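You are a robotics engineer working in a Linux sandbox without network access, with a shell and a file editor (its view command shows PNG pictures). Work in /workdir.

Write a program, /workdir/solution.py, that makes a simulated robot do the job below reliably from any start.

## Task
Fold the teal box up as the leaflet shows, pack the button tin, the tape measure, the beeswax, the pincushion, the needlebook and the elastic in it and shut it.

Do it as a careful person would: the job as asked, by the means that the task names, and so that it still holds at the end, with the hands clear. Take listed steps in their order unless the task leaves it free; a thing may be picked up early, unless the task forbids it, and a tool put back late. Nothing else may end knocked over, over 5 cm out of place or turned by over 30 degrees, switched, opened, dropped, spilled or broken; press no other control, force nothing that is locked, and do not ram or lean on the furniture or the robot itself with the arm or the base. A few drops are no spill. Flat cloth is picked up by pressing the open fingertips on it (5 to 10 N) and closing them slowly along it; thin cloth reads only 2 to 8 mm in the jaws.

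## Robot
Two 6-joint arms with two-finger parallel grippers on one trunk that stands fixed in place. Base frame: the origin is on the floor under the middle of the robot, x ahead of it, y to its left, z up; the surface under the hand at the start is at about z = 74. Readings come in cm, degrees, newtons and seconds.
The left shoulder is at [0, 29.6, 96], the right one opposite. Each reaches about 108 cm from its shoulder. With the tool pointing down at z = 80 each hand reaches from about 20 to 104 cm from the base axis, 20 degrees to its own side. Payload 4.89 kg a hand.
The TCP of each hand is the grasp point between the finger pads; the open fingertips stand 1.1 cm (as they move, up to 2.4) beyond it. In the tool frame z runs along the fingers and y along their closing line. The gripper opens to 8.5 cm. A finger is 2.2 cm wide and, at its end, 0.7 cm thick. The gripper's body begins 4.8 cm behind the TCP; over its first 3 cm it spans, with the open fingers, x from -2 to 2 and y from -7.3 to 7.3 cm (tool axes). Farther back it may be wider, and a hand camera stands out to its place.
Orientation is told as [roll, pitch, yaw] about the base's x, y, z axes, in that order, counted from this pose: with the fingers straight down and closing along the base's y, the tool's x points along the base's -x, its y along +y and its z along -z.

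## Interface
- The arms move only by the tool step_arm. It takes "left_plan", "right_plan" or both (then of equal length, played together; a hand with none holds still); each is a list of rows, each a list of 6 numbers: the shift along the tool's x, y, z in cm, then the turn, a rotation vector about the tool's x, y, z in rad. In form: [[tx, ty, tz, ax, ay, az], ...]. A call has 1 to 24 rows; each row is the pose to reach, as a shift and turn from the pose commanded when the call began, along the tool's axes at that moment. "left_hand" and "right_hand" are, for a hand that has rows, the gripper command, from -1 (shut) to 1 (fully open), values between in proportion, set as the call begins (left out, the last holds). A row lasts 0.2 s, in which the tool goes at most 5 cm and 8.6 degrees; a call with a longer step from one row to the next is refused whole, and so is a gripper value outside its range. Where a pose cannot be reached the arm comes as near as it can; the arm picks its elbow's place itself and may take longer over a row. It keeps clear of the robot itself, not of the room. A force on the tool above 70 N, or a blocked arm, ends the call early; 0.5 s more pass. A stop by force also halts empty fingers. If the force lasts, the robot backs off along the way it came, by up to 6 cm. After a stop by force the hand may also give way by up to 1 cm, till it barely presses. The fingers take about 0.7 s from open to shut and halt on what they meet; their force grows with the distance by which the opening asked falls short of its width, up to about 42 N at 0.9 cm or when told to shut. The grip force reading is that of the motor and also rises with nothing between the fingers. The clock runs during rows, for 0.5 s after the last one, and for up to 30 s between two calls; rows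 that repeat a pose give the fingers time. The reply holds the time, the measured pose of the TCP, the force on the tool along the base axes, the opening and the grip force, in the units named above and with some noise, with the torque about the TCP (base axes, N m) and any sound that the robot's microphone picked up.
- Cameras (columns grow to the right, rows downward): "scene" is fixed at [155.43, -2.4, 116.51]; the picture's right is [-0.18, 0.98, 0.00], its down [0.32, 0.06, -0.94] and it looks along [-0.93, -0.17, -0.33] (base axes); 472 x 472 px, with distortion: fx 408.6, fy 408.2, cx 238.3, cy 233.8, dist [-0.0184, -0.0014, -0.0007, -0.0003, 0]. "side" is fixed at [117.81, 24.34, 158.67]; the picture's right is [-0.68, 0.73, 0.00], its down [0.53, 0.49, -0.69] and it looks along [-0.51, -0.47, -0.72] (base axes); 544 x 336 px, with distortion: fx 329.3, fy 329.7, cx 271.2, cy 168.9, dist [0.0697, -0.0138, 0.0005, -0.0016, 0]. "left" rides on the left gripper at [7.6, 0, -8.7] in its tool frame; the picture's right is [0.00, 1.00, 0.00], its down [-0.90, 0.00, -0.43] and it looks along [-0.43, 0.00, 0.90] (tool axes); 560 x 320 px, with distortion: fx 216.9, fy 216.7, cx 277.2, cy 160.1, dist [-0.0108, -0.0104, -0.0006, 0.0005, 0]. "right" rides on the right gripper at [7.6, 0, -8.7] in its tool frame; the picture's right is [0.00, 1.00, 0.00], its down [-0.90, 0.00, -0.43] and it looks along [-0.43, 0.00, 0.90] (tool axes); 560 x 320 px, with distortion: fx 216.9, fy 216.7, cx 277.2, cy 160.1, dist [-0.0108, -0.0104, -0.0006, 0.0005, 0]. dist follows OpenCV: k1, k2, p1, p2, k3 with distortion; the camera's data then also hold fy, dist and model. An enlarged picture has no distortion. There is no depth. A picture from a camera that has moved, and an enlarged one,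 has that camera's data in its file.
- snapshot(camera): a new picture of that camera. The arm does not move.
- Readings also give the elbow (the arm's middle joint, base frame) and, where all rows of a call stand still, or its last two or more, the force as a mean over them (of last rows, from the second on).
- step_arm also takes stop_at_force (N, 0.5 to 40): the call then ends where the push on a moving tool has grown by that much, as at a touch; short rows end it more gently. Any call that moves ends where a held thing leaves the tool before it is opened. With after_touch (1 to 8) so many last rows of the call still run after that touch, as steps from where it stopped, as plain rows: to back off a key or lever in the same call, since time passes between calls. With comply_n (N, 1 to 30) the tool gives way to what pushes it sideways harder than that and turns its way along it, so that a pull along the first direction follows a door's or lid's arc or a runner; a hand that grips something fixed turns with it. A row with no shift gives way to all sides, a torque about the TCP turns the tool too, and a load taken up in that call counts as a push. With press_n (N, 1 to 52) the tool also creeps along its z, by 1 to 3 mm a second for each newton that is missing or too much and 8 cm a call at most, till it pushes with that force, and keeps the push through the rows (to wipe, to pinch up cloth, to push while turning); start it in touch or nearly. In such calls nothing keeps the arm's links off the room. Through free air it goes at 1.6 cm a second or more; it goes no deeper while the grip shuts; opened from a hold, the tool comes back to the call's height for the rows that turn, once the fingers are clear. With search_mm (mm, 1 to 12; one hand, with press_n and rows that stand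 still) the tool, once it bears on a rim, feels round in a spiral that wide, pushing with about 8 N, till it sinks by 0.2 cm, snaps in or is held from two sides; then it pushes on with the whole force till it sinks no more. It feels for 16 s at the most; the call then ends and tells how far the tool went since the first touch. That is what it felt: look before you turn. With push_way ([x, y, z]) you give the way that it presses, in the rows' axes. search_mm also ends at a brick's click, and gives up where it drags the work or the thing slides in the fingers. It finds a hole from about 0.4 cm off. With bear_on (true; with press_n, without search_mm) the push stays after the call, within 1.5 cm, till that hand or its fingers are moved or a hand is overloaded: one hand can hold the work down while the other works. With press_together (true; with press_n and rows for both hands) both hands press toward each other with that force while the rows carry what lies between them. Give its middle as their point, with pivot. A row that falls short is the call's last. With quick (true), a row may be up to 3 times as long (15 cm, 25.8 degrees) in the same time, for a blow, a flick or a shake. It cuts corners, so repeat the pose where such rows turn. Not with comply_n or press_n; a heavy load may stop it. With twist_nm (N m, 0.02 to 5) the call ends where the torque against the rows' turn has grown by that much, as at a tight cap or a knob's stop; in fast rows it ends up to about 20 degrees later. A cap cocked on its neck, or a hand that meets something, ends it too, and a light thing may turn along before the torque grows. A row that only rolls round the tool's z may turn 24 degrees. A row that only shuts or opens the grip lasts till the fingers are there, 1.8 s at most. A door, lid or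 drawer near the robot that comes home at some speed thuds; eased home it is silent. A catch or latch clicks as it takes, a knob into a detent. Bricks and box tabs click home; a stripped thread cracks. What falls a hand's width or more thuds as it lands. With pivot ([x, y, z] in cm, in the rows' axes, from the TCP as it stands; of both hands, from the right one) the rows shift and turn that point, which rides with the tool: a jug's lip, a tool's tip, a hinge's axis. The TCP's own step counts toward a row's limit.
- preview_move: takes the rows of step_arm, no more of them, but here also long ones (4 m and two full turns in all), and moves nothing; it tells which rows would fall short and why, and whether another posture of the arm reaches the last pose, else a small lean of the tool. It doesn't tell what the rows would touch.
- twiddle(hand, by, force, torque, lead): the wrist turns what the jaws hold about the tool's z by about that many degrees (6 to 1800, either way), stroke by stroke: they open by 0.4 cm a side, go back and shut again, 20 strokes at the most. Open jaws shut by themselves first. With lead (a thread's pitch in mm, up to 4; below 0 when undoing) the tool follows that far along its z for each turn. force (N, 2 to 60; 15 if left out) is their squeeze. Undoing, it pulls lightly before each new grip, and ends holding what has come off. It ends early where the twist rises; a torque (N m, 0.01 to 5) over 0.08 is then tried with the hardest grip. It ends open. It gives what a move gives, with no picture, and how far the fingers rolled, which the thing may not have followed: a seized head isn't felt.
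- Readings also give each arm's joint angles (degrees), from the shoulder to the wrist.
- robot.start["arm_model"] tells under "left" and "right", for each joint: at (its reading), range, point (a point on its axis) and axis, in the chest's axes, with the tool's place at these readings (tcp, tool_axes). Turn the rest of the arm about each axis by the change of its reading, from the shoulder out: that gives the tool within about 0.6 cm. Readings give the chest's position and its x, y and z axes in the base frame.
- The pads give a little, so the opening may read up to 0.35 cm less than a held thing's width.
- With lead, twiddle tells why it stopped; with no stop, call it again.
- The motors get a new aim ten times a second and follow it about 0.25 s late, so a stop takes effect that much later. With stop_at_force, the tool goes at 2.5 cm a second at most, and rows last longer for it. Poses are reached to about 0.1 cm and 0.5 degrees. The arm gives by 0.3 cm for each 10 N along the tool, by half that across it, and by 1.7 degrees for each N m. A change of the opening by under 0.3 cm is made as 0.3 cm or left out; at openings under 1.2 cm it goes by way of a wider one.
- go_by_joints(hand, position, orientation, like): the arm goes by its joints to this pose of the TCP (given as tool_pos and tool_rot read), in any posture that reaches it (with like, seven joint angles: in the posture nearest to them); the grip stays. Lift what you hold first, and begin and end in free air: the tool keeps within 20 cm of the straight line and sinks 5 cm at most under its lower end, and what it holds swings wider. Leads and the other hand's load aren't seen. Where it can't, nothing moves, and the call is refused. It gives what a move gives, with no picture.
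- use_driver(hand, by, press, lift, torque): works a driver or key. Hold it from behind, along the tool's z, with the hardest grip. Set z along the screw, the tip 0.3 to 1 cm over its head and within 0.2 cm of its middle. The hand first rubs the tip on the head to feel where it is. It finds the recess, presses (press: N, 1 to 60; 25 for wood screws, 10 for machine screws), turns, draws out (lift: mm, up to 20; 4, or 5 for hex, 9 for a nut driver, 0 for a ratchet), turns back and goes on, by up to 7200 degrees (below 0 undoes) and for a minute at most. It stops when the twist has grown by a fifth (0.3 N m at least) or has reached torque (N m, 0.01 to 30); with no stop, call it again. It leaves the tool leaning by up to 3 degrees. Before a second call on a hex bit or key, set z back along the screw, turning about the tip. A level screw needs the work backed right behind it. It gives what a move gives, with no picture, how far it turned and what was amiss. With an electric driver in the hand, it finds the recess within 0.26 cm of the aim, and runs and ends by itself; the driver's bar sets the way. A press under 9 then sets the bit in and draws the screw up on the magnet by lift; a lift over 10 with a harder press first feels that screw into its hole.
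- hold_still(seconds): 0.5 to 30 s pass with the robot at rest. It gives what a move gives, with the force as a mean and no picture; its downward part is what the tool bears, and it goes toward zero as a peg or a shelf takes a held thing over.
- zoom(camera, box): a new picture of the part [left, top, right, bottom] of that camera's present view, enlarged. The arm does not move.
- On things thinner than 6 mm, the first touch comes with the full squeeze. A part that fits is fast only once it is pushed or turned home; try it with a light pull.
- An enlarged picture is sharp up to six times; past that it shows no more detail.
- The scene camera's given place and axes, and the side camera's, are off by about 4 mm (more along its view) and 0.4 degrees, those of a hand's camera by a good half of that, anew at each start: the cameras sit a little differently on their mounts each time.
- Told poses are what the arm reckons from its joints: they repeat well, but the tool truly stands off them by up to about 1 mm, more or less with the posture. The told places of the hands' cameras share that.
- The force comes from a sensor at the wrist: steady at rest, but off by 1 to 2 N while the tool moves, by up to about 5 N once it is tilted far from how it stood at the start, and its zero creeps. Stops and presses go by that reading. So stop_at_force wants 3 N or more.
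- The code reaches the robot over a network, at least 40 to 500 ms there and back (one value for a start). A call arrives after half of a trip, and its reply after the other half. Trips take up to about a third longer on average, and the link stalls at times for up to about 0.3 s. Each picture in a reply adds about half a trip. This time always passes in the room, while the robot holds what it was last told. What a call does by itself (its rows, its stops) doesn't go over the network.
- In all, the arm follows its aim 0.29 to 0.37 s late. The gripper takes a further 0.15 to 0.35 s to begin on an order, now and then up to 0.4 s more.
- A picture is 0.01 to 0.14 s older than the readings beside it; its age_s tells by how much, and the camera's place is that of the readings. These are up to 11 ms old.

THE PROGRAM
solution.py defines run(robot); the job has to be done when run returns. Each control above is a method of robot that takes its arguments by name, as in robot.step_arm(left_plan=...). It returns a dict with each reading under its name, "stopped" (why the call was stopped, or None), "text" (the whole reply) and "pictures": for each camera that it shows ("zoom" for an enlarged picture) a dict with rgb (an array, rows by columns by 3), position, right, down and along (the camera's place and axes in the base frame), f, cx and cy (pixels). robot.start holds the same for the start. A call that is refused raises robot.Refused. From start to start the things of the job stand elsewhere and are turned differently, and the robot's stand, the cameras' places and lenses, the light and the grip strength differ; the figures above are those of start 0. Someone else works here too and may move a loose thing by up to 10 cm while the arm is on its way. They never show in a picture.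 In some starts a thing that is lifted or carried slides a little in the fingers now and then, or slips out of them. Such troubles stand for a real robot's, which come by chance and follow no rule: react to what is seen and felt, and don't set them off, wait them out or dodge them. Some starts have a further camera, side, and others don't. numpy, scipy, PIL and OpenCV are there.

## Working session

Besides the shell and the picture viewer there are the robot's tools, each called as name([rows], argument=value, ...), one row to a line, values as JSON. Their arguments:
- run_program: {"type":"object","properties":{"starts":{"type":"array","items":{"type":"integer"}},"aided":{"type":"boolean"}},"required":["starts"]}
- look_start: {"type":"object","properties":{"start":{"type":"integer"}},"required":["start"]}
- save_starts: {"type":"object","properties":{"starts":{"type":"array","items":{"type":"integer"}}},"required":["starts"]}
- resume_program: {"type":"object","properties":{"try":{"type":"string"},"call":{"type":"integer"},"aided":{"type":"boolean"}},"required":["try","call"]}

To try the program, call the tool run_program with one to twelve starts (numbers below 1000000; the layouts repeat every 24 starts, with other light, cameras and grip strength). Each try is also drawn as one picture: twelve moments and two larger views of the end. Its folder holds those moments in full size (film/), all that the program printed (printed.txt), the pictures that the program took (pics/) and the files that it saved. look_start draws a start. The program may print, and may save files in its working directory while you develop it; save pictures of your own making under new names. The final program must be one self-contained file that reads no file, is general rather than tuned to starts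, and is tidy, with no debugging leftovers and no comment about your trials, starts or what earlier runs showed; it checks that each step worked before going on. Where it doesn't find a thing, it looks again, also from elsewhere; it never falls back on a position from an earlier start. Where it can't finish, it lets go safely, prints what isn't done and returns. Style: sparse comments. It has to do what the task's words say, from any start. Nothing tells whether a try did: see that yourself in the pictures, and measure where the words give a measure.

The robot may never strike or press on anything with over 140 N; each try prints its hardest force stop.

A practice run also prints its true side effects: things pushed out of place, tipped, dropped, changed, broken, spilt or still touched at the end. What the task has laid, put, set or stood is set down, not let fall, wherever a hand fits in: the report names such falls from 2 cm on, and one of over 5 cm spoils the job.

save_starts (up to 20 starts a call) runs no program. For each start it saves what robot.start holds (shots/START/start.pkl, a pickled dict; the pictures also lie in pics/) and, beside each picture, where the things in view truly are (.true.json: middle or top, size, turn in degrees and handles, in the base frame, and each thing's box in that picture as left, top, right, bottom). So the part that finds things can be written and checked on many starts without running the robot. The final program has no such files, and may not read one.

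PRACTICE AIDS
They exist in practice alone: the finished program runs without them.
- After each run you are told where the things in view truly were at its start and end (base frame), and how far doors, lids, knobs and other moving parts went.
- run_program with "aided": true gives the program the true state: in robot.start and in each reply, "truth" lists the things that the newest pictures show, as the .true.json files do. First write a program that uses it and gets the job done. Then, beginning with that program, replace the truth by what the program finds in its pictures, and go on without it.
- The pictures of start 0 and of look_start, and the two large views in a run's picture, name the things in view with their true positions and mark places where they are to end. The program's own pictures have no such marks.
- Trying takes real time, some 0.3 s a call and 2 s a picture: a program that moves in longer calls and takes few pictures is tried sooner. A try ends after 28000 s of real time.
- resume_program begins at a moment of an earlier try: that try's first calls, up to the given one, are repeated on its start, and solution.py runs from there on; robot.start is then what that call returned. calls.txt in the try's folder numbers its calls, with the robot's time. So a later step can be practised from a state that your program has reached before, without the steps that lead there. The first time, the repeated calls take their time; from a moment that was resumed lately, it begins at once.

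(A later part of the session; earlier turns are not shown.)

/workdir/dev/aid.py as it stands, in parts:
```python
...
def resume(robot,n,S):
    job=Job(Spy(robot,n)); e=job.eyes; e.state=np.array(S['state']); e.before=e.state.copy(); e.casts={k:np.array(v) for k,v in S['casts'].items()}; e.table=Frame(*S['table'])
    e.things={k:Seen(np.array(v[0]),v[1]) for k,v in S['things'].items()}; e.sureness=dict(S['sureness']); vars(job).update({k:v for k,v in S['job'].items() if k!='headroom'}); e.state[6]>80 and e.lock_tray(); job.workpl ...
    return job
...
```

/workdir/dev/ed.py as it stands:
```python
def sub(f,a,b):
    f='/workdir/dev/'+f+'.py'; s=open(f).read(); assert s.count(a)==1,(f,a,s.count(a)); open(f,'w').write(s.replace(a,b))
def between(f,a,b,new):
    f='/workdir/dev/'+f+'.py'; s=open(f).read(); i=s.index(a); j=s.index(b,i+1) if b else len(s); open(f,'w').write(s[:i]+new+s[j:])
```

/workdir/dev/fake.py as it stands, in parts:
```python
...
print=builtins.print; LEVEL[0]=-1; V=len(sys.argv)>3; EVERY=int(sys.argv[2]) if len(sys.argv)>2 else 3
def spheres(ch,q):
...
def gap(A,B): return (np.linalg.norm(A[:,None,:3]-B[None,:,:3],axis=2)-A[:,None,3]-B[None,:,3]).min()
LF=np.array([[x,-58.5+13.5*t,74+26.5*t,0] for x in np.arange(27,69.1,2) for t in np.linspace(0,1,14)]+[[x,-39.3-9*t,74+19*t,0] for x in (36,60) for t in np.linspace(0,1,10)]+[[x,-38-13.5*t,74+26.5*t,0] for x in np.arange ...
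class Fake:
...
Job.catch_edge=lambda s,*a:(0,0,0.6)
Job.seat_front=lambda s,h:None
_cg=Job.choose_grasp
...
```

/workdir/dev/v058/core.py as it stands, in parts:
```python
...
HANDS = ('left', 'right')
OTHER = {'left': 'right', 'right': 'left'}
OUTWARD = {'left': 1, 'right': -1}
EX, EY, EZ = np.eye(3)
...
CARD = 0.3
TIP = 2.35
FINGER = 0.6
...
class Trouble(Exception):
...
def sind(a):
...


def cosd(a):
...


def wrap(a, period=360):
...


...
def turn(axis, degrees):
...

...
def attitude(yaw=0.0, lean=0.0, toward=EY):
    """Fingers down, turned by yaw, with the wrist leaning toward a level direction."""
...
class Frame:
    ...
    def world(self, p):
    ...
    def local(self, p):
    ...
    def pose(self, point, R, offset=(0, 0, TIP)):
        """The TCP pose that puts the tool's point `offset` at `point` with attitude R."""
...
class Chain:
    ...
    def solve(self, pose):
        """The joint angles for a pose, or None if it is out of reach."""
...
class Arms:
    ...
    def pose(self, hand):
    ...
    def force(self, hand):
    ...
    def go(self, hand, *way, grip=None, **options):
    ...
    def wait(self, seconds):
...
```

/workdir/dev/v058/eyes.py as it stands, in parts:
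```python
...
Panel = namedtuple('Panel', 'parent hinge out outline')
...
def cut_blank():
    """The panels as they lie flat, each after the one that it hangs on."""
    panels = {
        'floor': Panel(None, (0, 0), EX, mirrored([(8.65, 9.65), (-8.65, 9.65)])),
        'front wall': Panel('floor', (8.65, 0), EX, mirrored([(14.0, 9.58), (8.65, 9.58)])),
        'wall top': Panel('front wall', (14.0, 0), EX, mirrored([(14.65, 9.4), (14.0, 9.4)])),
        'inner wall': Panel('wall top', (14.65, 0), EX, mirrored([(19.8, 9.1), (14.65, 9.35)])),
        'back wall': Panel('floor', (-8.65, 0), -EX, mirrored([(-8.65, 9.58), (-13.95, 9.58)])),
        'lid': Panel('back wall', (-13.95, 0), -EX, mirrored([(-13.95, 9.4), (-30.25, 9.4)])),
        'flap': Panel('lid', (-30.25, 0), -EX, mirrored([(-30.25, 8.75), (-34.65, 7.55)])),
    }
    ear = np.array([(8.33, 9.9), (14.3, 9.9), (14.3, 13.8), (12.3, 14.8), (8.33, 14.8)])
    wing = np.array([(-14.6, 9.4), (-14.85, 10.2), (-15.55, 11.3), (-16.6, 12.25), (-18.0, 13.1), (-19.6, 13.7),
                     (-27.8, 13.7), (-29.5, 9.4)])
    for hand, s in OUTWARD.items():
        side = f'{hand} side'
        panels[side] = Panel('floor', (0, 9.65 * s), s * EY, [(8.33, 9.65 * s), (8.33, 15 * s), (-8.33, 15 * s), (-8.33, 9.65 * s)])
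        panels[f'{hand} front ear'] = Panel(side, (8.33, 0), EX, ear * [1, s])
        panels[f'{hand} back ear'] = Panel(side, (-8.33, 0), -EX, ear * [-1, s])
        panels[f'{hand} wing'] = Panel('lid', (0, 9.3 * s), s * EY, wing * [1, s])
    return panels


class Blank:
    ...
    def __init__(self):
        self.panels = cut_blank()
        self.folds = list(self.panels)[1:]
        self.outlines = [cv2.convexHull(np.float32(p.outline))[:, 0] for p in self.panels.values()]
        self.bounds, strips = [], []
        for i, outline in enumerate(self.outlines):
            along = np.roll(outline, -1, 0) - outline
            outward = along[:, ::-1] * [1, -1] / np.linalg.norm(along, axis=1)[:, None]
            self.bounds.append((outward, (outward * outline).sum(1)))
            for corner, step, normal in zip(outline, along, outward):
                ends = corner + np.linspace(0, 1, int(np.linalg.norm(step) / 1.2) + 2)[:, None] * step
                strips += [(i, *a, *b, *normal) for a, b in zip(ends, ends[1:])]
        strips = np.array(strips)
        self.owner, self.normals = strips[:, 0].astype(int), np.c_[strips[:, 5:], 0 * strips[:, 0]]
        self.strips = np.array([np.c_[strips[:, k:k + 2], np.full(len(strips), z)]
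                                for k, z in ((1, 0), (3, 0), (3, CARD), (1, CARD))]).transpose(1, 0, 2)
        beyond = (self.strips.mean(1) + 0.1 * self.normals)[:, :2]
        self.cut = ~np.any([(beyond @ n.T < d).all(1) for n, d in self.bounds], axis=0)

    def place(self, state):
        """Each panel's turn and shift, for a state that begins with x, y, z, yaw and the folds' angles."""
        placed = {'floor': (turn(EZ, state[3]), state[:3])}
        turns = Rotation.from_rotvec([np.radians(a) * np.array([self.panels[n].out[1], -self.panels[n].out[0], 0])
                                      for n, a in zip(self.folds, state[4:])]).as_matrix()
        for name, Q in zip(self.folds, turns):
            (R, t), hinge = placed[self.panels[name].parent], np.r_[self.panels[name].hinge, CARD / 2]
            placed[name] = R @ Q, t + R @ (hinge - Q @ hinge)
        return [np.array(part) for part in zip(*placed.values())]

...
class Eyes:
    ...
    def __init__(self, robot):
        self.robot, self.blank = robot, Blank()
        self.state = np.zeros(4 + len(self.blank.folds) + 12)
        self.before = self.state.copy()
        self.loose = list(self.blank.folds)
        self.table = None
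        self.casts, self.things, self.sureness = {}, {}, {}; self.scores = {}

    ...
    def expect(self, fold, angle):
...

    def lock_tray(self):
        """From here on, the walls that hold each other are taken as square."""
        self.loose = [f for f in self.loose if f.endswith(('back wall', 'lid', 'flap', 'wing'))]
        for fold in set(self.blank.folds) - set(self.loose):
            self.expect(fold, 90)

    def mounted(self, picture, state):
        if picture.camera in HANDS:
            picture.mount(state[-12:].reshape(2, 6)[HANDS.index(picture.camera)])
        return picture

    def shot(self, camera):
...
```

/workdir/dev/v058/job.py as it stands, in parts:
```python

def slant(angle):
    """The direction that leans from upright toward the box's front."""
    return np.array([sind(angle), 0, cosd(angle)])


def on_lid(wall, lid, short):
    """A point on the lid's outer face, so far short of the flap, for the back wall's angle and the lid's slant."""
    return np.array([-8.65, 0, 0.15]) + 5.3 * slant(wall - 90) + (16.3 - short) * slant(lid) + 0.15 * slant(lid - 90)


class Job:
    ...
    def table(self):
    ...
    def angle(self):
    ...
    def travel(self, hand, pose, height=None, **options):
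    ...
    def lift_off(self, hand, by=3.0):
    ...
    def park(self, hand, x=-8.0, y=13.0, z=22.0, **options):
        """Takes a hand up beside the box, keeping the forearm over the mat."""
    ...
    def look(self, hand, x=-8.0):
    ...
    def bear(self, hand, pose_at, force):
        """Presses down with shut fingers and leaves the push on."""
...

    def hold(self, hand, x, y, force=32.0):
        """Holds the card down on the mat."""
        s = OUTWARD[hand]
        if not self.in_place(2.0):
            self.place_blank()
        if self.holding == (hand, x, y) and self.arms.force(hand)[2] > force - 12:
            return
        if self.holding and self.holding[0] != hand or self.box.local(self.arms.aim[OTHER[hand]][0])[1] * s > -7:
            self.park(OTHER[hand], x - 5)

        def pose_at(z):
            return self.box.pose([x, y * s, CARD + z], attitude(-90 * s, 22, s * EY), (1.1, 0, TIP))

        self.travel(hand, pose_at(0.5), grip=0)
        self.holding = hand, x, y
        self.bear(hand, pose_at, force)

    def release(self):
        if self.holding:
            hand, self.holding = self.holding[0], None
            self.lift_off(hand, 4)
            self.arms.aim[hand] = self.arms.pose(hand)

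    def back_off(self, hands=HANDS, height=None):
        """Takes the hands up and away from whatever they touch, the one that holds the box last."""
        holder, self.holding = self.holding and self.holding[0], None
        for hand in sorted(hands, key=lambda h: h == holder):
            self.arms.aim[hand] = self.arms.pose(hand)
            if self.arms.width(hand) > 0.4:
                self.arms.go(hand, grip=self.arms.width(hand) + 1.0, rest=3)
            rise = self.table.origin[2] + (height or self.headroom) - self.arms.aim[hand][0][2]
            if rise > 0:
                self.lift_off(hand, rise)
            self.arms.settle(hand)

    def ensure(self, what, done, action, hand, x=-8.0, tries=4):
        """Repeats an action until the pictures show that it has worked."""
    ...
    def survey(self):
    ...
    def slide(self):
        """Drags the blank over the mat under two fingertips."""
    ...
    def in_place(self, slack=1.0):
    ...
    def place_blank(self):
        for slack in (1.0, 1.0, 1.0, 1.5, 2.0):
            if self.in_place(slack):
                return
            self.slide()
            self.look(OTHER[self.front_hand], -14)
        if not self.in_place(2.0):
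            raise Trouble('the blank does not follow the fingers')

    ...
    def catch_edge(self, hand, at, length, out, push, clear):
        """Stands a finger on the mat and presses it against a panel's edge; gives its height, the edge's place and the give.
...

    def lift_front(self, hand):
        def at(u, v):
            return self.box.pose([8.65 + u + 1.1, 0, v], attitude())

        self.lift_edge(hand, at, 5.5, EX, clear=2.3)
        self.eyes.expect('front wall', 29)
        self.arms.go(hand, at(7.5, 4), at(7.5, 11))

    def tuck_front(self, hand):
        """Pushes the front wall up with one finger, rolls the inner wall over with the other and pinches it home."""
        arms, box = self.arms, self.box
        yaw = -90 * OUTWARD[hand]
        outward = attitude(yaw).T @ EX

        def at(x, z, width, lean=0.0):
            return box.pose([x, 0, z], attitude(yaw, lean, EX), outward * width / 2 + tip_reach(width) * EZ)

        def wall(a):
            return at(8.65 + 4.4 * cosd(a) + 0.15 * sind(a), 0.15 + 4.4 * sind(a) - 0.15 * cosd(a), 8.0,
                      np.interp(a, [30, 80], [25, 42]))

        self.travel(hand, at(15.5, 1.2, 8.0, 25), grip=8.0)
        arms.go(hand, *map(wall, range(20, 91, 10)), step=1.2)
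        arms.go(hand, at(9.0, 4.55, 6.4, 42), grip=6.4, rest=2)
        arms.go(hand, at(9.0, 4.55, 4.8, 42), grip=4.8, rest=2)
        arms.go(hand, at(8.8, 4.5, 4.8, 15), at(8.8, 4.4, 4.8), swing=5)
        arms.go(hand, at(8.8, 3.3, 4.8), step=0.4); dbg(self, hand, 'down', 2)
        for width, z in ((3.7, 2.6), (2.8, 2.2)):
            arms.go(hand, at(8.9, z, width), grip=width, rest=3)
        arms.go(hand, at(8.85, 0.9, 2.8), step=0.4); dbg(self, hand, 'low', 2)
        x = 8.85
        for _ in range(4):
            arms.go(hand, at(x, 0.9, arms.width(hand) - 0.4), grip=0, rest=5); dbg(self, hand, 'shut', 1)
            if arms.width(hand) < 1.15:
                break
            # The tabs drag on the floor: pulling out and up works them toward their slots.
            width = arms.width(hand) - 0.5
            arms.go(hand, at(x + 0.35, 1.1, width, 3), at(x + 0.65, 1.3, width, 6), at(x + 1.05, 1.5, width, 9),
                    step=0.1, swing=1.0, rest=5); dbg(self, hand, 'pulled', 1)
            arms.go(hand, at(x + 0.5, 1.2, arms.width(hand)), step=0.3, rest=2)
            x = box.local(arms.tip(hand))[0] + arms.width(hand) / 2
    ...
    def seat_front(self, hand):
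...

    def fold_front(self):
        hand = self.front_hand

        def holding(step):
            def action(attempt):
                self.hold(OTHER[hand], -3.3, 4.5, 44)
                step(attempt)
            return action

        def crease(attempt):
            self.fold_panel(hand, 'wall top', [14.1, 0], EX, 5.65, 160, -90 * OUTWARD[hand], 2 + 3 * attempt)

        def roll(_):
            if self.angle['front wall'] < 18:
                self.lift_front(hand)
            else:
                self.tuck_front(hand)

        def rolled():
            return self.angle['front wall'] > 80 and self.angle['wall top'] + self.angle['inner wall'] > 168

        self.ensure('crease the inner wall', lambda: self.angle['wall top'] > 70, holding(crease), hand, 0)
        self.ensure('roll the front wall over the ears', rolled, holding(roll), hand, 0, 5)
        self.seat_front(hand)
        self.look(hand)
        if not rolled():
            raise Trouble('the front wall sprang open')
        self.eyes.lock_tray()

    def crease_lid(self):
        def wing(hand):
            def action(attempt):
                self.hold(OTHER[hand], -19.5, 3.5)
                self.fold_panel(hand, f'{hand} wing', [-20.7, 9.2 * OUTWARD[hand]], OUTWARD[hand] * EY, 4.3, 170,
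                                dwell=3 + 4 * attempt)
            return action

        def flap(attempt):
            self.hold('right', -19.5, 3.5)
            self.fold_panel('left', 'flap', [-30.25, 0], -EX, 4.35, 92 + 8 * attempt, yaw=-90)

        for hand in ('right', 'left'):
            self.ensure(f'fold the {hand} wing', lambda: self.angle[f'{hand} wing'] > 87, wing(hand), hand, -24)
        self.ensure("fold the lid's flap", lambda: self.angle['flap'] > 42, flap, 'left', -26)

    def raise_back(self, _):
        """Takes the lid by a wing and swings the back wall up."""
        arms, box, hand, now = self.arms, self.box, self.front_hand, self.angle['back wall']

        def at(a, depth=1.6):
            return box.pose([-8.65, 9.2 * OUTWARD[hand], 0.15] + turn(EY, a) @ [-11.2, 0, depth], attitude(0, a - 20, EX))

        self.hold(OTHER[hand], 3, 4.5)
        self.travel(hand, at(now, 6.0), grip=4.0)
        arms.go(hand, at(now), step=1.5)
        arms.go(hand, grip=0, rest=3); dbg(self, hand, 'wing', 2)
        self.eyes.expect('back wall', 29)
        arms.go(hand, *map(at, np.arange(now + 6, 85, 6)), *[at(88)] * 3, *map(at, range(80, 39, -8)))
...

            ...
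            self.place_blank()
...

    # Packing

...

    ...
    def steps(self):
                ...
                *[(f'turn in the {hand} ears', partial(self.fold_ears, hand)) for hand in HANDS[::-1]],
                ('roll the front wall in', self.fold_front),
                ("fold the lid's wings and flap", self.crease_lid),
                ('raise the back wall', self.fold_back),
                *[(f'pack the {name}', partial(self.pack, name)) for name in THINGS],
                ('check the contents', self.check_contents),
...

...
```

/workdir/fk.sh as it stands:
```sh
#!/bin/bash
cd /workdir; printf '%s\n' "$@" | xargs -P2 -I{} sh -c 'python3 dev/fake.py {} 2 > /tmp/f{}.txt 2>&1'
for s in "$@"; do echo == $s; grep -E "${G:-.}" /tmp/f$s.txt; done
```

```bash
cd /workdir && sed -n 300,420p dev/eyes.py; cat runs/057_start6/log.txt | cut -c1-170 | head -70; cat runs/057_start65/log.txt | grep ' t[0-9]' | cut -c1-150 | head -24
```

```text
        pixels, length = (a + b) / 2, np.linalg.norm(b - a, axis=1)
        normals = (b - a)[:, ::-1] * [1, -1] / (length[:, None] + 1e-9)
        drawn = np.float32(blank.draw(state, picture, 3))
        inside, outside = sample(drawn, (pixels + np.array([-0.7, 0.7])[:, None, None] * normals) * 3 + 1)
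        normals *= np.sign(inside - outside)[:, None]
        steps = np.arange(-reach - 3, reach + 3.1, 0.5)
        lines = pixels[:, None] + steps[:, None] * normals[:, None]
        teal, fall = sample(picture.teal, lines), np.maximum(0, -np.gradient(sample(picture.contrast, lines), axis=1))
        crossing = (teal[:, :-1] > 0.5) & (teal[:, 1:] <= 0.5) & (np.abs(steps[:-1]) <= reach)
        nearest = np.argmax(crossing / (1 + np.abs(steps[:-1] + 0.5)), axis=1)
        fall = fall ** 2 * (np.abs(steps - steps[nearest, None] - 0.75) < 2.3) + 1e-9
        borders = pixels + (fall @ steps / fall.sum(1))[:, None] * normals
        clear = sample(picture.clear, np.stack([borders - 2 * normals, borders + 2 * normals])).min(0) > 0.99
        good = (np.abs(inside - outside) > 0.6) & crossing.any(1) & clear & (length > 2)
        good &= blank.visible(R, t, ends.mean(1), blank.owner.repeat(2), picture.position)
        return np.flatnonzero(good), borders[good], normals[good]

    def refine(self, state, pictures, prior, spread, reaches=(8, 4, 2, 2)):
        """Fits the state to the borders of teal. `spread` tells how far each entry may be expected off its prior."""
        free = np.flatnonzero(spread)

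        def misses(state, pairs):
            middles = self.blank.rims(*self.blank.place(state)).reshape(-1, 2, 3).mean(1)
            return np.hstack([((self.mounted(p, state).project(middles[i]) - borders) * normals).sum(1)
                              for p, (i, borders, normals) in zip(pictures, pairs)])

        for reach in reaches:
            pairs = [self.edges(state, self.mounted(p, state), reach) for p in pictures]
            miss = misses(state, pairs)
            slopes = np.array([misses(state + 0.01 * step, pairs) - miss for step in np.eye(len(state))[free]]).T / 0.01
            change, stiffness = np.zeros(len(free)), spread[free] ** -2.0
            for _ in range(6):
                weighted = slopes.T / (1 + ((miss + slopes @ change) / (0.3 * reach)) ** 2)
                pull = stiffness * (prior - state)[free] - weighted @ miss
                change = np.linalg.solve(weighted @ slopes + np.diag(stiffness), pull)
            state = state.copy()
            state[free] += change
        return state

    def spread(self, place, height=0.0, cameras=0.0):
        return np.r_[place, place, height, 3 * place, np.zeros(len(self.blank.folds)), [cameras] * 12]

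    def shift_to_fit(self, state, picture, steps):
        """Moves and turns the box as long as that makes it cover more teal."""
        best = self.score(state, picture)
        for step in steps:
            for _ in range(12):
                trials = np.tile(state, (len(NEIGHBOURS), 1))
                trials[:, [0, 1, 3]] += step * NEIGHBOURS
                scores = [self.score(trial, picture) for trial in trials]
                if max(scores) <= best:
                    break
                state, best = trials[np.argmax(scores)], max(scores)
        return state

    def bend_to_fit(self, state, picture, folds):
        """Tries each fold through its range. One that was not worked on needs more proof to change."""
        for k in folds:
            likely = np.array([self.state[k], self.before[k]])
            worked = np.ptp(likely) > 0
            angles = np.r_[state[k], likely, np.arange(-45 if 'ear' in self.blank.folds[k - 4] else 0, 130, 3)]
            trials = np.tile(state, (len(angles), 1))
            trials[:, k] = angles
            off = np.abs(angles[:, None] - likely)
            price = (off + [0, 20]).min(1) if worked else 2.5 * off[:, 0] + 150 * (off[:, 0] > 0) * (likely[0] < 5)
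            state = trials[np.argmax([self.score(trial, picture) for trial in trials] - price)]
        return state

    def track(self, picture):
        folds = 4 + np.array([self.blank.folds.index(f) for f in self.loose])
        state = self.bend_to_fit(self.state, picture, folds[(self.state != self.before)[folds]])
        state = self.shift_to_fit(state, picture, (2, 0.8, 0.3))
        for _ in range(2):
            state = self.bend_to_fit(state, picture, folds)
            spread = self.spread(place=0.5)
            spread[folds[np.abs(state[folds]) >= 5]] = 3.0
            state = self.refine(state, [picture], state, spread, (3, 2))
        return state

    def follow(self, picture):
        """Updates the box's pose and folds; says whether the picture bears them out."""
        expected, self.state = self.state, self.track(picture)
        if not self.agrees(picture):
            self.state = expected
            return False
        self.before = self.state.copy()
        return True

    # The things

    def masks(self, picture, plan):
        """For each thing, the places of a plan that have its colour, in any degree of glare."""
        palette = np.float32([np.multiply(tint, s) for tint in TINTS.values() for s in (1.1, 0.85, 0.6)])
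        nearest = ((palette ** 2).sum(1) - 2 * picture.tint @ palette.T).argmin(2) // 3
        pixels = picture.project(plan.points)
        masks = {name: sample(np.float32(nearest == i), pixels) for i, name in enumerate(TINTS)}
        band = cv2.dilate(cv2.morphologyEx(masks['elastic'], cv2.MORPH_OPEN, disc(3)), disc(2.2 / plan.grid))
        masks['elastic'] += masks['white'] * band * sample(ramp(picture.light, 0.9, 1.2), pixels)
        return {name: cv2.morphologyEx(cv2.morphologyEx(masks[name], cv2.MORPH_OPEN, disc(1)), cv2.MORPH_CLOSE, disc(4))
                for name in THINGS}

    def list_things(self, picture):
        """Notes the things that a picture shows on or beside the mat, and forgets those that have gone."""
        plan = Plan(Frame(self.table.world([0, 0, 1.5]), self.table.yaw), (20, MAT[0] + 6), (-MAT[1], 2), 0.12)
        for name, view in self.masks(picture, plan).items():
            thing, known = THINGS[name], self.things.get(name)
            shape = outline_of(name, Seen(np.zeros(3), 0))[:, :2]
            frame, score = plan.match(view, [shape], range(0, 180, 3) if thing.length else [-plan.yaw], 0.8); self.scores[name] = score
            seen = Seen(frame.origin - thing.height / 2 * EZ, frame.yaw)
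            if score > 0.45:
                if known is None or score > self.sureness[name] - 0.08 or np.linalg.norm(seen.point - known.point) > 2:
                    self.things[name], self.sureness[name] = seen, score
            elif known and (np.abs(picture.project(known.point) - [280, 105]) < [230, 70]).all():
                del self.things[name]

    def find(self, picture, name):
        self.things.pop(name, None)
        self.list_things(picture)
        return self.things.get(name)
15 l height 74.03 seen 74.09 [-17.1   4.4   0.3] F [-0. -1.  2.] w 0.0 H1
25 t43  0.00 [38.9 -9.4] 3.1  
34 t61  0.00 [38.9 -8.4] 0.5  
49 t98  0.04 [38.8 -8.2] 1.3 P=89(86) ERR [-0.2   0.47] 0.8
69 t152  0.00 [39.  -8.5] 0.4 P=85 PF=94 PB=90 
86 t191  0.00 [38.8 -8.6] 0.3  
96 t221  0.02 [38.9 -8.4] 0.5 N=94 
 ! 113 stopped in row 6 (right hand): the held thing left the tool']
117 t277  0.00 [39.  -8.6] 0.4 NF=85(90) NB=92 
132 t314  0.00 [38.9 -8.5] 0.8 WT=90 N=90 
139 t332  0.00 [39.  -8.6] 0.4 FW=29(26) 
 ! 148 stopped in row 4 (right hand): the held thing left the tool']
150 r shut [7.8 0.1 1.2] F [2. 1. 5.] w 2.44 H44
151 r pulled [8.5 0.1 1.2] F [-16.   1.  -8.] w 1.41 H42
 ! 152 heard: click, click']
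154 r shut [8.7 0.  1. ] F [ 3. -1.  1.] w 0.96 H43
155 r pushed [8.7 0.  1. ] F [-4. -1. 11.] w 0.96 H42
159 t378  0.00 [39.2 -8.6] 1.0 FW=89 IW=90(96) P=90 
161 r seat [8.3 0.  5.7] F [-8. -2. 22.] w 0.0 H44
164 t392  0.00 [39.2 -8.6] 0.8 WT=87(95) IW=90(84) P=94(90) 
181 t426  0.00 [38.8 -8.3] 1.4 P=90 PF=90 NF=90 ERR [-0.28  0.05] -0.2
190 t456  0.00 [38.9 -8.1] 1.3 NW=103 
206 t494  0.02 [38.9 -8.4] 1.1 PW=93(97) 
215 t518  0.02 [39.2 -8.3] 1.2 FL=47 
225 t540  0.00 [ 38.8 -11.5] 0.3 IW=90(84) PW=98 
237 t567  0.00 [ 38.7 -11.4] 0.6 IW=90(84) BW=25 NW=91 
242 things  bu89[ 0.7 -0.3  0. ] ta96 be66[0.8 0.6 0. ] pi84 ne93[ 0.7  0.1 -1. ] el86
244 things  bu89
246 r ground 74.99 yaw -219 lean 34 span 6.8 [ 42.8 -22.2   1. ] F [ 1. -2. -1.] w 6.81 H0
247 things  bu83
249 r gripped gf 20 [ 42.6 -22.2   1.6] F [-0. -2. -0.] w 4.59 H1
253 r set [ 3.6 -5.8  1.1] F [-0. -2.  0.] w 4.59 H-0
258 things  bu96
258 t610  0.00 [ 38.7 -11.2] 0.8 IW=90(84) 
260 things  ta95 be71 pi87 ne94
262 r ground 74.99 yaw -185 lean 14 span 6.8 [ 33.3 -12.9   0.5] F [-0. -1.  1.] w 6.81 H0
263 things  ta93 be65[0.3 1.2 0. ] pi93
265 r gripped gf 19 [ 33.2 -12.8   1.2] F [ 0. -1. -1.] w 4.55 H-0
269 r set [-0.1 -0.3  0.7] F [ 0. -2.  0.] w 4.55 H-0
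273 things  bu96 ta95
273 t638  0.00 [ 38.7 -11.3] 0.9 IW=90(84) PW=95 
276 things  be83
278 r ground 74.97 yaw -165 lean 30 span 6.0 [42.8 -3.9  1.1] F [ 1. -1. -0.] w 6.03 H0
279 things  be82
281 r gripped gf 21 [42.7 -3.9  1.6] F [ 1. -1. -2.] w 3.81 H0
285 r set [1.2 6.2 1.1] F [ 1. -0.  0.] w 3.81 H0
290 things  bu96 ta95 be87
290 t681  0.00 [ 38.7 -11.3] 0.9 IW=90(84) 
292 things  pi85
294 r ground 74.96 yaw -242 lean 22 span 6.8 [ 33.3 -22.4   0.7] F [ 1. -1.  1.] w 6.81 H0
295 things  pi89
297 r gripped gf 19 [ 33.3 -22.2   1.3] F [ 0. -2. -1.] w 4.59 H0
301 r set [4.8 1.7 0.8] F [ 1. -1. -1.] w 4.59 H0
305 things  bu95 ta95 be86 pi81
305 t711  0.00 [ 38.7 -11.3] 0.8 IW=90(84) 
307 things  ne95
309 r ground 75.00 yaw -186 lean 30 span 6.4 [ 42.9 -13.1   1. ] F [ 1. -2.  0.] w 6.36 H-0
310 things  ne89
312 r gripped gf 32 [ 42.7 -13.1   1.6] F [ 1. -1. -1.] w 3.85 H-0
316 r set [-4.5 -5.1  1.1] F [-2. -0.  1.] w 3.85 H0
320 things  bu96 ta93 be86 pi81 ne92
320 t744  0.00 [ 38.7 -11.3] 0.8 IW=90(84) 
322 things  el90
324 r ground 75.04 yaw -179 lean 10 span 5.2 [33.4 -3.9  0.8] F [ 0. -0.  0.] w 5.25 H0
325 things  el88
327 r gripped gf 20 [33.4 -3.9  1.3] F [ 1. -1. -0.] w 2.92 H0
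331 r set [-4.3  3.8  0.8] F [1. 0. 0.] w 2.92 H0
335 things  bu96 ta91 be85 pi83 ne92 el90
335 t771  0.00 [ 38.7 -11.3] 0.8 IW=90(84) 
344 r lid60 [ 7.  -0.1 12.5] F [-0. -1.  0.] w 8.4 H22
26 t47  0.00 [ 37.  -12.9] -7.0  
35 t65  0.00 [ 36.5 -12.3] -3.6  
44 t82  0.00 [ 36.3 -11.7] -1.4  
58 t118  0.01 [ 36.4 -11.9] -1.3 P=87 
78 t171  0.00 [ 36.5 -11.8] -1.6 PF=91 PB=88 
95 t212  0.02 [ 36.1 -12.1] -2.5 PF=96(90) N=90(85) ERR [-0.13 -0.31] -0.7
117 t268  0.00 [ 36.2 -11.8] -1.9 PF=92 NF=91 NB=90 
134 t313  0.00 [ 36.2 -11.7] -1.6 WT=89 
142 t331  0.00 [ 36.2 -11.6] -1.1 FW=27 N=84 
162 t377  0.00 [ 36.4 -11.7] -1.6 FW=88 WT=78(83) IW=90(96) P=91 N=91 
179 t412  0.00 [ 36.2 -11.7] -1.0 WT=87(94) 
184 t425  0.00 [ 36.3 -11.6] -0.9 WT=87(95) IW=90(84) 
201 t466  0.00 [ 35.9 -11.4] -0.6  ERR [-0.17  0.3 ] 0.7
210 t496  0.00 [ 35.9 -11.3] -0.7 NW=102 ERR [-0.17  0.32] 0.7
226 t536  0.00 [ 36.  -11.7] -0.6 PW=97 
235 t560  0.00 [ 36.3 -11.7] -0.6 FL=47 
246 t583  0.00 [36.1 -8.1] 0.3 IW=90(84) 
258 t610  0.00 [36.2 -8.3] 0.0 IW=90(84) BW=25 PW=90 
277 t649  0.00 [36.  -8.5] 0.1 IW=90(84) 
293 t678  0.00 [36.  -8.5] 0.1 IW=90(84) 
311 t721  0.00 [36.  -8.5] 0.2 IW=90(84) 
326 t749  0.00 [36.  -8.5] 0.2 IW=90(84) 
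342 t788  0.00 [36.  -8.5] 0.2 IW=90(84) 
363 t824  0.00 [36.  -8.5] 0.2 IW=90(84) 
```

```bash
cd /workdir && cat > /tmp/e1.py <<'E'
import sys; sys.path.insert(0,'dev')
from ed import *
sub('eyes','''    """The panels as they lie flat, each after the one that it hangs on."""''','''    """The panels as they lie flat, each after the one that it hangs on. The floor and the back wall tilt from the mat."""''')
sub('eyes',"'floor': Panel(None, (0, 0), EX,","'floor': Panel('mat', (-8.65, 0), EX,")
sub('eyes',"'back wall': Panel('floor',","'back wall': Panel('mat',")
sub('eyes',"self.folds = list(self.panels)[1:]","self.folds = list(self.panels)")
sub('eyes',"placed = {'floor': (turn","placed = {'mat': (turn")
sub('eyes',"zip(*placed.values())]","zip(*map(placed.get, self.folds))]")
sub('eyes',"self.loose = list(self.blank.folds)","self.loose = self.blank.folds[1:]")
between('eyes',"    def lock_tray","    def mounted",'''    def lock_tray(self):
        """From here on, the walls that hold each other are taken as square, and the tray may tilt as a whole."""
        self.loose = [f for f in self.blank.folds if f.endswith(('floor', 'back wall', 'lid', 'flap', 'wing'))]
        for fold in set(self.blank.folds) - set(self.loose):
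            self.expect(fold, 90)

    def lock_floor(self):
        self.loose = [f for f in self.loose if f != 'floor']
        self.expect('floor', 0)

''')
sub('aid',"e.state=np.array(S['state']);","e.state=np.array(S['state']); e.state=np.insert(e.state,4,0) if len(e.state)==30 else e.state;")
sub('aid',"e.state[6]>80 and","e.state[7]>80 and")
sub('aid',"PIV={","SH['floor']='TIP'\nPIV={")

between('job',"    def hold(self","    def release",'''    def hold(self, hand, x, y, force=32.0):
        """Holds the card down on the mat. Once the back is creased, the tray and the lid rock like a see-saw."""
        arms, s, other = self.arms, OUTWARD[hand], OTHER[hand]
        if not self.in_place(2.0):
            self.place_blank()
        if self.holding == (hand, x, y) and arms.force(hand)[2] > force - 12:
            return
        relieving = self.holding and self.holding[0] == other and self.angle['floor'] > 8
        if not relieving and (self.holding and self.holding[0] == other or self.box.local(arms.aim[other][0])[1] * s > -7):
            self.park(other, x - 5)

        def pose_at(z, tilt=0.0):
            point = BACK + turn(EY, tilt) @ ([x, y * s, CARD + z] - BACK)
            return self.box.pose(point, attitude(-90 * s, 22, s * EY), (1.1, 0, TIP))

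        raised = self.angle['back wall'] if x < BACK[0] else 0
        self.travel(hand, pose_at(0.5, raised + 5 * (raised > 8)), grip=0)
        if raised > 8:
            self.rock(self.angle['floor'] + raised, 0)
            arms.go(hand, *[pose_at(0.5, tilt) for tilt in np.linspace(raised, 0, 8)], step=1)
        self.holding = hand, x, y
        self.bear(hand, pose_at, force)
        if relieving:
            self.lift_off(other, 4)
            arms.aim[other] = arms.pose(other)

    def rock(self, tray, lid):
        self.eyes.expect('floor', tray)
        self.eyes.expect('back wall', lid)

''')
sub('job','''        holder, self.holding = self.holding and self.holding[0], None
''','''        holder, self.holding = self.holding and self.holding[0], None
        if self.angle['floor'] > 8:
            self.rock(0, self.angle['floor'])
''')
sub('job','''

def slant(angle):''','''

BACK = np.array([-8.65, 0, 0.15])


def slant(angle):''')
sub('job',"return np.array([-8.65, 0, 0.15]) + 5.3","return BACK + 5.3")
between('job',"    def lift_front","    def tuck_front",'''    def lift_front(self, hand):
        """Lifts the flat front wall by friction on the side edge of the panel beyond it."""
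        s, length = OUTWARD[hand], 9.3

        def at(u, v, angle=0.0):
            point = [8.65, 0, 0.15] + turn(EY, -angle) @ [7.8, s * u, v - 0.15]
            return self.box.pose(point, attitude(0, max(0, angle - 20), -EX), (0, -s * FINGER, TIP))

        self.travel(hand, at(length + 0.9, 0.8), grip=0)
        caught = self.catch_edge(hand, at, length, s * EY, 11.0, 0.9)
        if not caught:
            raise Trouble('the finger missed the edge')
        v, shift, give = caught
        u = length + shift - give
        self.eyes.expect('front wall', 29)
        self.arms.go(hand, *[at(u, v, a) for a in (*range(4, 69, 4), 60, 52, 44, 36)], step=1); dbg(self, hand, 'lifted', 2)
        self.arms.go(hand, at(length + 1.5, v, 34), step=0.5)

    def roll_front(self, hand, dwell):
        """Pushes the front wall upright against the sides, then the inner wall over its top and down."""
        arms, now = self.arms, self.angle['front wall']

        def at(x, z, lean=0.0):
            return self.box.pose([x, 0, z], attitude(-90 * OUTWARD[hand], lean, EX))

        def wall(a, clear=0.0):
            return at(8.65 + 11.15 * cosd(a) + 0.15 * sind(a) + FINGER + clear, 11.15 * sind(a) - 1.0)

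        def inner(a):
            nail = FINGER * np.clip((90 - a) / 10, -1, 1)
            return at(8.65 - 4.6 * sind(a) + 0.15 * cosd(a) + nail, 5.5 + 4.6 * cosd(a) + 0.15 * sind(a), min(0, 90 - a) / 5)

        self.travel(hand, wall(now - 6, 1.5), grip=0)
        self.eyes.expect('front wall', 45)
        self.eyes.expect('wall top', 75)
        arms.go(hand, *map(wall, np.arange(now - 6, 90, 6)), step=1.2); dbg(self, hand, 'upright', 2)
        arms.go(hand, *map(inner, range(0, 146, 8)), step=1.2, rest=1); dbg(self, hand, 'over', 2)
        arms.wait(dwell)
        arms.go(hand, *map(inner, range(136, 60, -12)), at(6, 12), at(10, 14), step=1.5)

''')
sub('job','''        self.travel(hand, at(15.5, 1.2, 8.0, 25), grip=8.0)
        arms.go(hand, *map(wall, range(20, 91, 10)), step=1.2)
''','''        now = self.angle['front wall']
        lean = np.interp(now, [30, 80], [25, 42])
        beside = [8.65, 0, 0.15] + 5.35 * slant(90 - now) + 1.5 * slant(90 + lean)
        self.travel(hand, at(*(beside + 4.5 * slant(lean))[::2], 8.0, lean), grip=8.0)
        arms.go(hand, at(*(beside - slant(lean))[::2], 8.0, lean), *map(wall, np.linspace(now - 8, 90, 8)), step=1.2)
''')
between('job',"    def fold_front","    def crease_lid",'''    def raise_front(self):
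        hand = self.front_hand

        def lift(_):
            self.hold(OTHER[hand], 5, 4.5, 44)
            self.lift_front(hand)

        self.ensure('raise the front wall', lambda: self.angle['front wall'] > 18, lift, hand, 0)

    def fold_front(self):
        hand = self.front_hand

        def bend():
            return self.angle['wall top'] + self.angle['inner wall']

        def roll(attempt):
            self.hold(OTHER[hand], -3.3, 4.5, 44)
            if bend() < 55:
                self.roll_front(hand, 3 + 3 * attempt)
            else:
                self.tuck_front(hand)

        def rolled():
            return self.angle['front wall'] > 80 and bend() > 168

        self.ensure('roll the inner wall over the ears', rolled, roll, hand, 0, 6)
        self.seat_front(hand)
        self.look(hand)
        if not rolled():
            raise Trouble('the front wall sprang open')
        self.eyes.lock_tray()

    def by_side(self, hand, tilt, frame=None, above=0.0):
        """The pose that has a side wall between the fingertips, with the tray tilted about its back crease."""
        point = BACK + turn(EY, -tilt) @ ([12.0, 9.65 * OUTWARD[hand], 3.6] + above * slant(40))
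        return (frame or self.box).pose(point, attitude(0, 40 - tilt, EX))

    def take_side(self, hand):
        arms, tilt = self.arms, self.angle['floor']
        self.travel(hand, self.by_side(hand, tilt, above=6), grip=4.0)
        arms.go(hand, self.by_side(hand, tilt), step=1.5)
        arms.go(hand, grip=0, rest=3); dbg(self, hand, 'side', 2)
        return tilt

    def leave_side(self, hand, tilt):
        self.arms.go(hand, *[self.arms.aim[hand]] * 3, self.by_side(hand, tilt, above=6), grip=4.0, step=2)

    def fold_back(self):
        """Squares the back wall to the floor by tipping the tray, so that the lid stays flat for its own folds."""
        hand = 'right'

        def tip(attempt):
            self.hold(OTHER[hand], -22, 3.5)
            now = self.take_side(hand)
            self.rock(25, 0)
            self.arms.go(hand, *[self.by_side(hand, a) for a in (*np.arange(now + 6, 85, 6), 88, 88, 88)]); dbg(self, hand, 'tipped', 2)
            self.arms.go(hand, *[self.by_side(hand, a) for a in range(81, 24, -7)])
            self.leave_side(hand, 25)

        self.ensure('fold the back wall', lambda: self.angle['floor'] + self.angle['back wall'] > 17, tip, hand, -12)

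''')
sub('job',"self.hold(OTHER[hand], -19.5, 3.5)","self.hold(OTHER[hand], {'left': -19.5, 'right': -22}[hand], 3.5)")
between('job',"    def raise_back","    # Packing",'''    def carry_tray(self, hand):
        """Takes the tray by a side wall, swings it down on the mat and slides it to the workplace."""
        arms, box, goal = self.arms, self.box, self.workplace
        tilt = self.take_side(hand)
        self.release()
        self.rock(0, tilt + self.angle['back wall'])
        frames = [Frame(box.origin + (goal.origin - box.origin) * t, box.yaw + wrap(goal.yaw - box.yaw) * t)
                  for t in np.linspace(0, 1, 6)]
        arms.go(hand, *[self.by_side(hand, a) for a in np.linspace(tilt, 0, 8)],
                *[self.by_side(hand, 0, frame) for frame in frames], rest=1); dbg(self, hand, 'carried', 2)
        self.eyes.box = goal
        self.leave_side(hand, 0)

    def stand_tray(self):
        # The corner that is held while the lid is shut has to stand on the mat, and clear of the leaflets.
        y = -11.2 if self.front_hand == 'right' else -8.5
        self.workplace = Frame(self.table.world([self.table.local(self.workplace.origin)[0], y, 0]), self.table.yaw)
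        self.ensure('stand the tray on the mat', lambda: self.angle['floor'] < 5 and self.in_place(1.3),
                    lambda _: self.carry_tray('left'), 'left', -12)
        self.eyes.lock_floor()
        self.park(OTHER[self.front_hand], -16, 32)

''')
sub('job','''            self.slide()
            self.look(OTHER''','''            if 'floor' in self.eyes.loose:
                self.carry_tray(self.front_hand if not self.holding else OTHER[self.holding[0]])
            else:
                self.slide()
            self.look(OTHER''')
sub('job','''                ('roll the front wall in', self.fold_front),
                ("fold the lid's wings and flap", self.crease_lid),
                ('raise the back wall', self.fold_back),
''','''                ('raise the front wall', self.raise_front),
                ('roll the inner wall in', self.fold_front),
                ('fold the back wall', self.fold_back),
                ("fold the lid's wings and flap", self.crease_lid),
                ('stand the tray on the mat', self.stand_tray),
''')
E
python3 /tmp/e1.py && python3 - <<'E'
import sys; sys.path.insert(0,'/workdir/dev')
from ed import *
sub('fake',"Job.seat_front=","Job.take_side=Job.take_side\nJob.seat_front=")
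E
ls shots | tr '\n' ' '; G='front|side|back|tray|hold|Trying|Not done|NOREACH|TROUBLE|time|tip|carry' ./fk.sh 6 17
```

```text
0 1 10 11 12 13 14 15 16 17 18 19 2 20 21 22 23 24 25 26 27 28 29 3 30 31 32 33 34 35 36 37 38 39 4 40 41 5 6 65 7 8 89 9 == 6
time 610 calls 236
fold_panel<wall<fold_side                     leaflet 3.3 arms 3.8 elbow 89..114.6 beam 10.1 unreachable 0
roll_front<roll<fold_front                    leaflet 17.6 arms 0.3 elbow 64..103.2 beam 10.1 unreachable 0
tuck_front<roll<fold_front                    leaflet 16.7 arms 2.0 elbow 42..92.5 beam 10.1 unreachable 0
lift_off<tuck_front<roll                      leaflet 18.0 arms 3.0 elbow 87..88.8 beam 10.1 unreachable 0
tip<fold_back                                 leaflet 8.7 arms 5.8 elbow 73..151.5 beam 10.1 unreachable 0
travel<hold<crease_lid                        leaflet 6.3 arms 3.2 elbow 99..142.4 beam 10.1 unreachable 0
hold<crease_lid                               leaflet 6.4 arms 3.2 elbow 99..142.5 beam 10.1 unreachable 0
lift_off<hold<crease_lid                      leaflet 34.3 arms 3.6 elbow 99..120.1 beam 10.1 unreachable 0
leave_side<carry_tray<stand_tray              leaflet 32.5 arms 19.4 elbow 28..28.5 beam 10.1 unreachable 2
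travel<tip_lid<shut_lid                       leaflet 16.9 arms 20.8 elbow 93..152.5 beam 10.1 unreachable 0
tip_lid<shut_lid<shut                         leaflet 15.1 arms 6.3 elbow 99..153.3 beam 9.3 unreachable 0
== 17
NOREACH right [ 44.9 -20.8  13. ] [ 0. -0. 40.  0.] ['travel', 'take_side', 'tip', 'ensure']
fold the back wall: a place is out of reach
NOREACH right [ 44.9 -20.8  13. ] [ 0. -0. 40.  0.] ['travel', 'take_side', 'tip', 'ensure']
fold the back wall: a place is out of reach
NOREACH right [ 44.9 -20.8  13. ] [ 0. -0. 40.  0.] ['travel', 'take_side', 'tip', 'ensure']
fold the back wall: a place is out of reach
NOREACH right [ 44.9 -20.8  13. ] [ 0. -0. 40.  0.] ['travel', 'take_side', 'tip', 'ensure']
fold the back wall: a place is out of reach
Trying to fold the back wall: could not fold the back wall
```

```bash
cd /workdir && cat > dev/k11.py <<'E'
import sys
src=open('/workdir/dev/fake.py').read().split("rb=Fake(int")[0]
starts=sys.argv[1:]; sys.argv=sys.argv[:1]; exec(src)
for n in map(int,starts):
    rb=Fake(n); job=Job(rb); job.survey(); job.eyes.box=job.workplace; C=job.arms.chains
    print('==',n,job.front_hand,job.workplace.origin.round(1),job.table.local(job.workplace.origin).round(1))
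    lf=LF.copy(); lf[:,:3]=job.table.world(LF[:,:3])
    for hand in HANDS:
        o=OTHER[hand]; s=OUTWARD[o]
        H=spheres(C[o],C[o].solve(job.box.pose([-22 if o=='left' else -19.5,3.5*s,0.3],attitude(-90*s,22,s*EY),(1.1,0,TIP))))
        for r in (9,12):
            line=''
            for L in (10,20,30,40):
                el=[];g=[];lg=[]
                for t,ab in ((0,8),(0,0),(25,8),(25,0),(55,0),(88,0)):
                    p=job.box.pose(BACK+turn(EY,-t)@([r,9.65*OUTWARD[hand],3.6]+ab*slant(L)),attitude(0,L-t,EX)); q=C[hand].solve(p)
                    if q is None: el.append(0); continue
                    el.append(q[2]); S=spheres(C[hand],q); g.append(gap(S,H)); lg.append(gap(S,lf))
                line+=' | L%d el %.0f..%.0f,%.0f arm %.0f lf %.0f'%(L,min(el[:5]),max(el),el[5],min(g),min(lg))
            print(hand[0],r,line)
E
python3 dev/k11.py 6 17 0 5 8 3 1
```

```text
== 6 right [ 59.8 -11.8  74.1] [39.  -8.5  0. ]
l 9  | L10 el 73..117,114 arm 4 lf 37 | L20 el 60..119,119 arm 4 lf 36 | L30 el 44..122,122 arm 4 lf 36 | L40 el 19..122,122 arm 4 lf 35
l 12  | L10 el 67..115,115 arm 4 lf 36 | L20 el 52..120,120 arm 4 lf 36 | L30 el 33..122,122 arm 5 lf 35 | L40 el 0..122,122 arm 5 lf 35
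r 9  | L10 el 95..144,0 arm 8 lf 9 | L20 el 83..148,148 arm 4 lf 9 | L30 el 71..151,151 arm 4 lf 9 | L40 el 57..152,152 arm 5 lf 10
r 12  | L10 el 90..142,0 arm 9 lf 9 | L20 el 77..150,150 arm 4 lf 9 | L30 el 64..152,152 arm 5 lf 10 | L40 el 48..152,152 arm 6 lf 9
== 17 left [54.1 26.5 74.1] [ 36.2 -11.2   0. ]
l 9  | L10 el 124..147,142 arm 4 lf 34 | L20 el 118..146,144 arm 4 lf 34 | L30 el 111..145,145 arm 4 lf 34 | L40 el 104..146,146 arm 4 lf 33
l 12  | L10 el 121..146,143 arm 4 lf 34 | L20 el 115..145,144 arm 4 lf 34 | L30 el 107..145,145 arm 5 lf 33 | L40 el 100..145,145 arm 5 lf 33
r 9  | L10 el 24..115,115 arm 4 lf 9 | L20 el 0..118,118 arm 4 lf 9 | L30 el 0..119,119 arm 4 lf 9 | L40 el 0..117,117 arm 5 lf 10
r 12  | L10 el 0..117,117 arm 4 lf 9 | L20 el 0..119,119 arm 4 lf 9 | L30 el 0..120,120 arm 5 lf 10 | L40 el 0..117,117 arm 6 lf 11
== 0 right [59.8 -6.8 74.1] [39.  -8.5  0. ]
l 9  | L10 el 79..124,121 arm 4 lf 37 | L20 el 67..126,126 arm 4 lf 36 | L30 el 52..129,129 arm 4 lf 36 | L40 el 33..129,129 arm 4 lf 35
l 12  | L10 el 73..122,122 arm 4 lf 36 | L20 el 60..127,127 arm 4 lf 36 | L30 el 43..129,129 arm 5 lf 35 | L40 el 16..129,129 arm 5 lf 35
r 9  | L10 el 92..139,0 arm 8 lf 9 | L20 el 80..143,143 arm 4 lf 8 | L30 el 67..146,146 arm 4 lf 8 | L40 el 53..146,146 arm 5 lf 10
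r 12  | L10 el 86..140,140 arm 4 lf 9 | L20 el 74..144,144 arm 4 lf 8 | L30 el 60..147,147 arm 5 lf 9 | L40 el 43..146,146 arm 6 lf 9
== 5 right [ 59.8 -11.8  74.1] [39.  -8.5  0. ]
l 9  | L10 el 73..117,114 arm 4 lf 37 | L20 el 60..119,119 arm 4 lf 36 | L30 el 44..122,122 arm 4 lf 36 | L40 el 19..122,122 arm 4 lf 35
l 12  | L10 el 67..115,115 arm 4 lf 36 | L20 el 52..120,120 arm 4 lf 36 | L30 el 33..122,122 arm 5 lf 35 | L40 el 0..122,122 arm 5 lf 35
r 9  | L10 el 95..144,0 arm 8 lf 9 | L20 el 83..148,148 arm 4 lf 9 | L30 el 71..151,151 arm 4 lf 9 | L40 el 57..152,152 arm 5 lf 10
r 12  | L10 el 90..142,0 arm 9 lf 9 | L20 el 77..150,150 arm 4 lf 9 | L30 el 64..152,152 arm 5 lf 10 | L40 el 48..152,152 arm 6 lf 9
== 8 right [ 62.  -11.8  74.1] [36.2 -8.5  0. ]
l 9  | L10 el 68..115,112 arm 4 lf 36 | L20 el 54..117,117 arm 4 lf 37 | L30 el 36..120,120 arm 4 lf 36 | L40 el 0..120,120 arm 4 lf 36
l 12  | L10 el 62..114,114 arm 4 lf 37 | L20 el 46..119,119 arm 4 lf 36 | L30 el 21..121,121 arm 5 lf 36 | L40 el 0..120,120 arm 5 lf 35
r 9  | L10 el 91..141,0 arm 8 lf 9 | L20 el 79..146,146 arm 4 lf 9 | L30 el 66..149,149 arm 4 lf 9 | L40 el 51..149,149 arm 5 lf 10
r 12  | L10 el 86..139,0 arm 9 lf 9 | L20 el 73..148,148 arm 4 lf 9 | L30 el 58..150,150 arm 5 lf 10 | L40 el 40..149,149 arm 6 lf 10
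== 3 right [59.8 -6.8 74.1] [39.  -8.5  0. ]
l 9  | L10 el 79..124,121 arm 4 lf 37 | L20 el 67..126,126 arm 4 lf 36 | L30 el 52..129,129 arm 4 lf 36 | L40 el 33..129,129 arm 4 lf 35
l 12  | L10 el 73..122,122 arm 4 lf 36 | L20 el 60..127,127 arm 4 lf 36 | L30 el 43..129,129 arm 5 lf 35 | L40 el 16..129,129 arm 5 lf 35
r 9  | L10 el 92..139,0 arm 8 lf 9 | L20 el 80..143,143 arm 4 lf 8 | L30 el 67..146,146 arm 4 lf 8 | L40 el 53..146,146 arm 5 lf 10
r 12  | L10 el 86..140,140 arm 4 lf 9 | L20 el 74..144,144 arm 4 lf 8 | L30 el 60..147,147 arm 5 lf 9 | L40 el 43..146,146 arm 6 lf 9
== 1 right [62.  -6.8 74.1] [36.2 -8.5  0. ]
l 9  | L10 el 75..121,119 arm 4 lf 36 | L20 el 62..124,124 arm 4 lf 37 | L30 el 45..127,127 arm 4 lf 36 | L40 el 22..127,127 arm 4 lf 36
l 12  | L10 el 69..121,121 arm 4 lf 37 | L20 el 54..125,125 arm 4 lf 36 | L30 el 35..127,127 arm 5 lf 36 | L40 el 0..127,127 arm 5 lf 35
r 9  | L10 el 88..137,136 arm 4 lf 9 | L20 el 76..141,141 arm 4 lf 8 | L30 el 62..144,144 arm 4 lf 9 | L40 el 46..144,144 arm 5 lf 10
r 12  | L10 el 82..138,138 arm 4 lf 9 | L20 el 69..142,142 arm 4 lf 8 | L30 el 54..144,144 arm 5 lf 9 | L40 el 34..144,144 arm 6 lf 9
```

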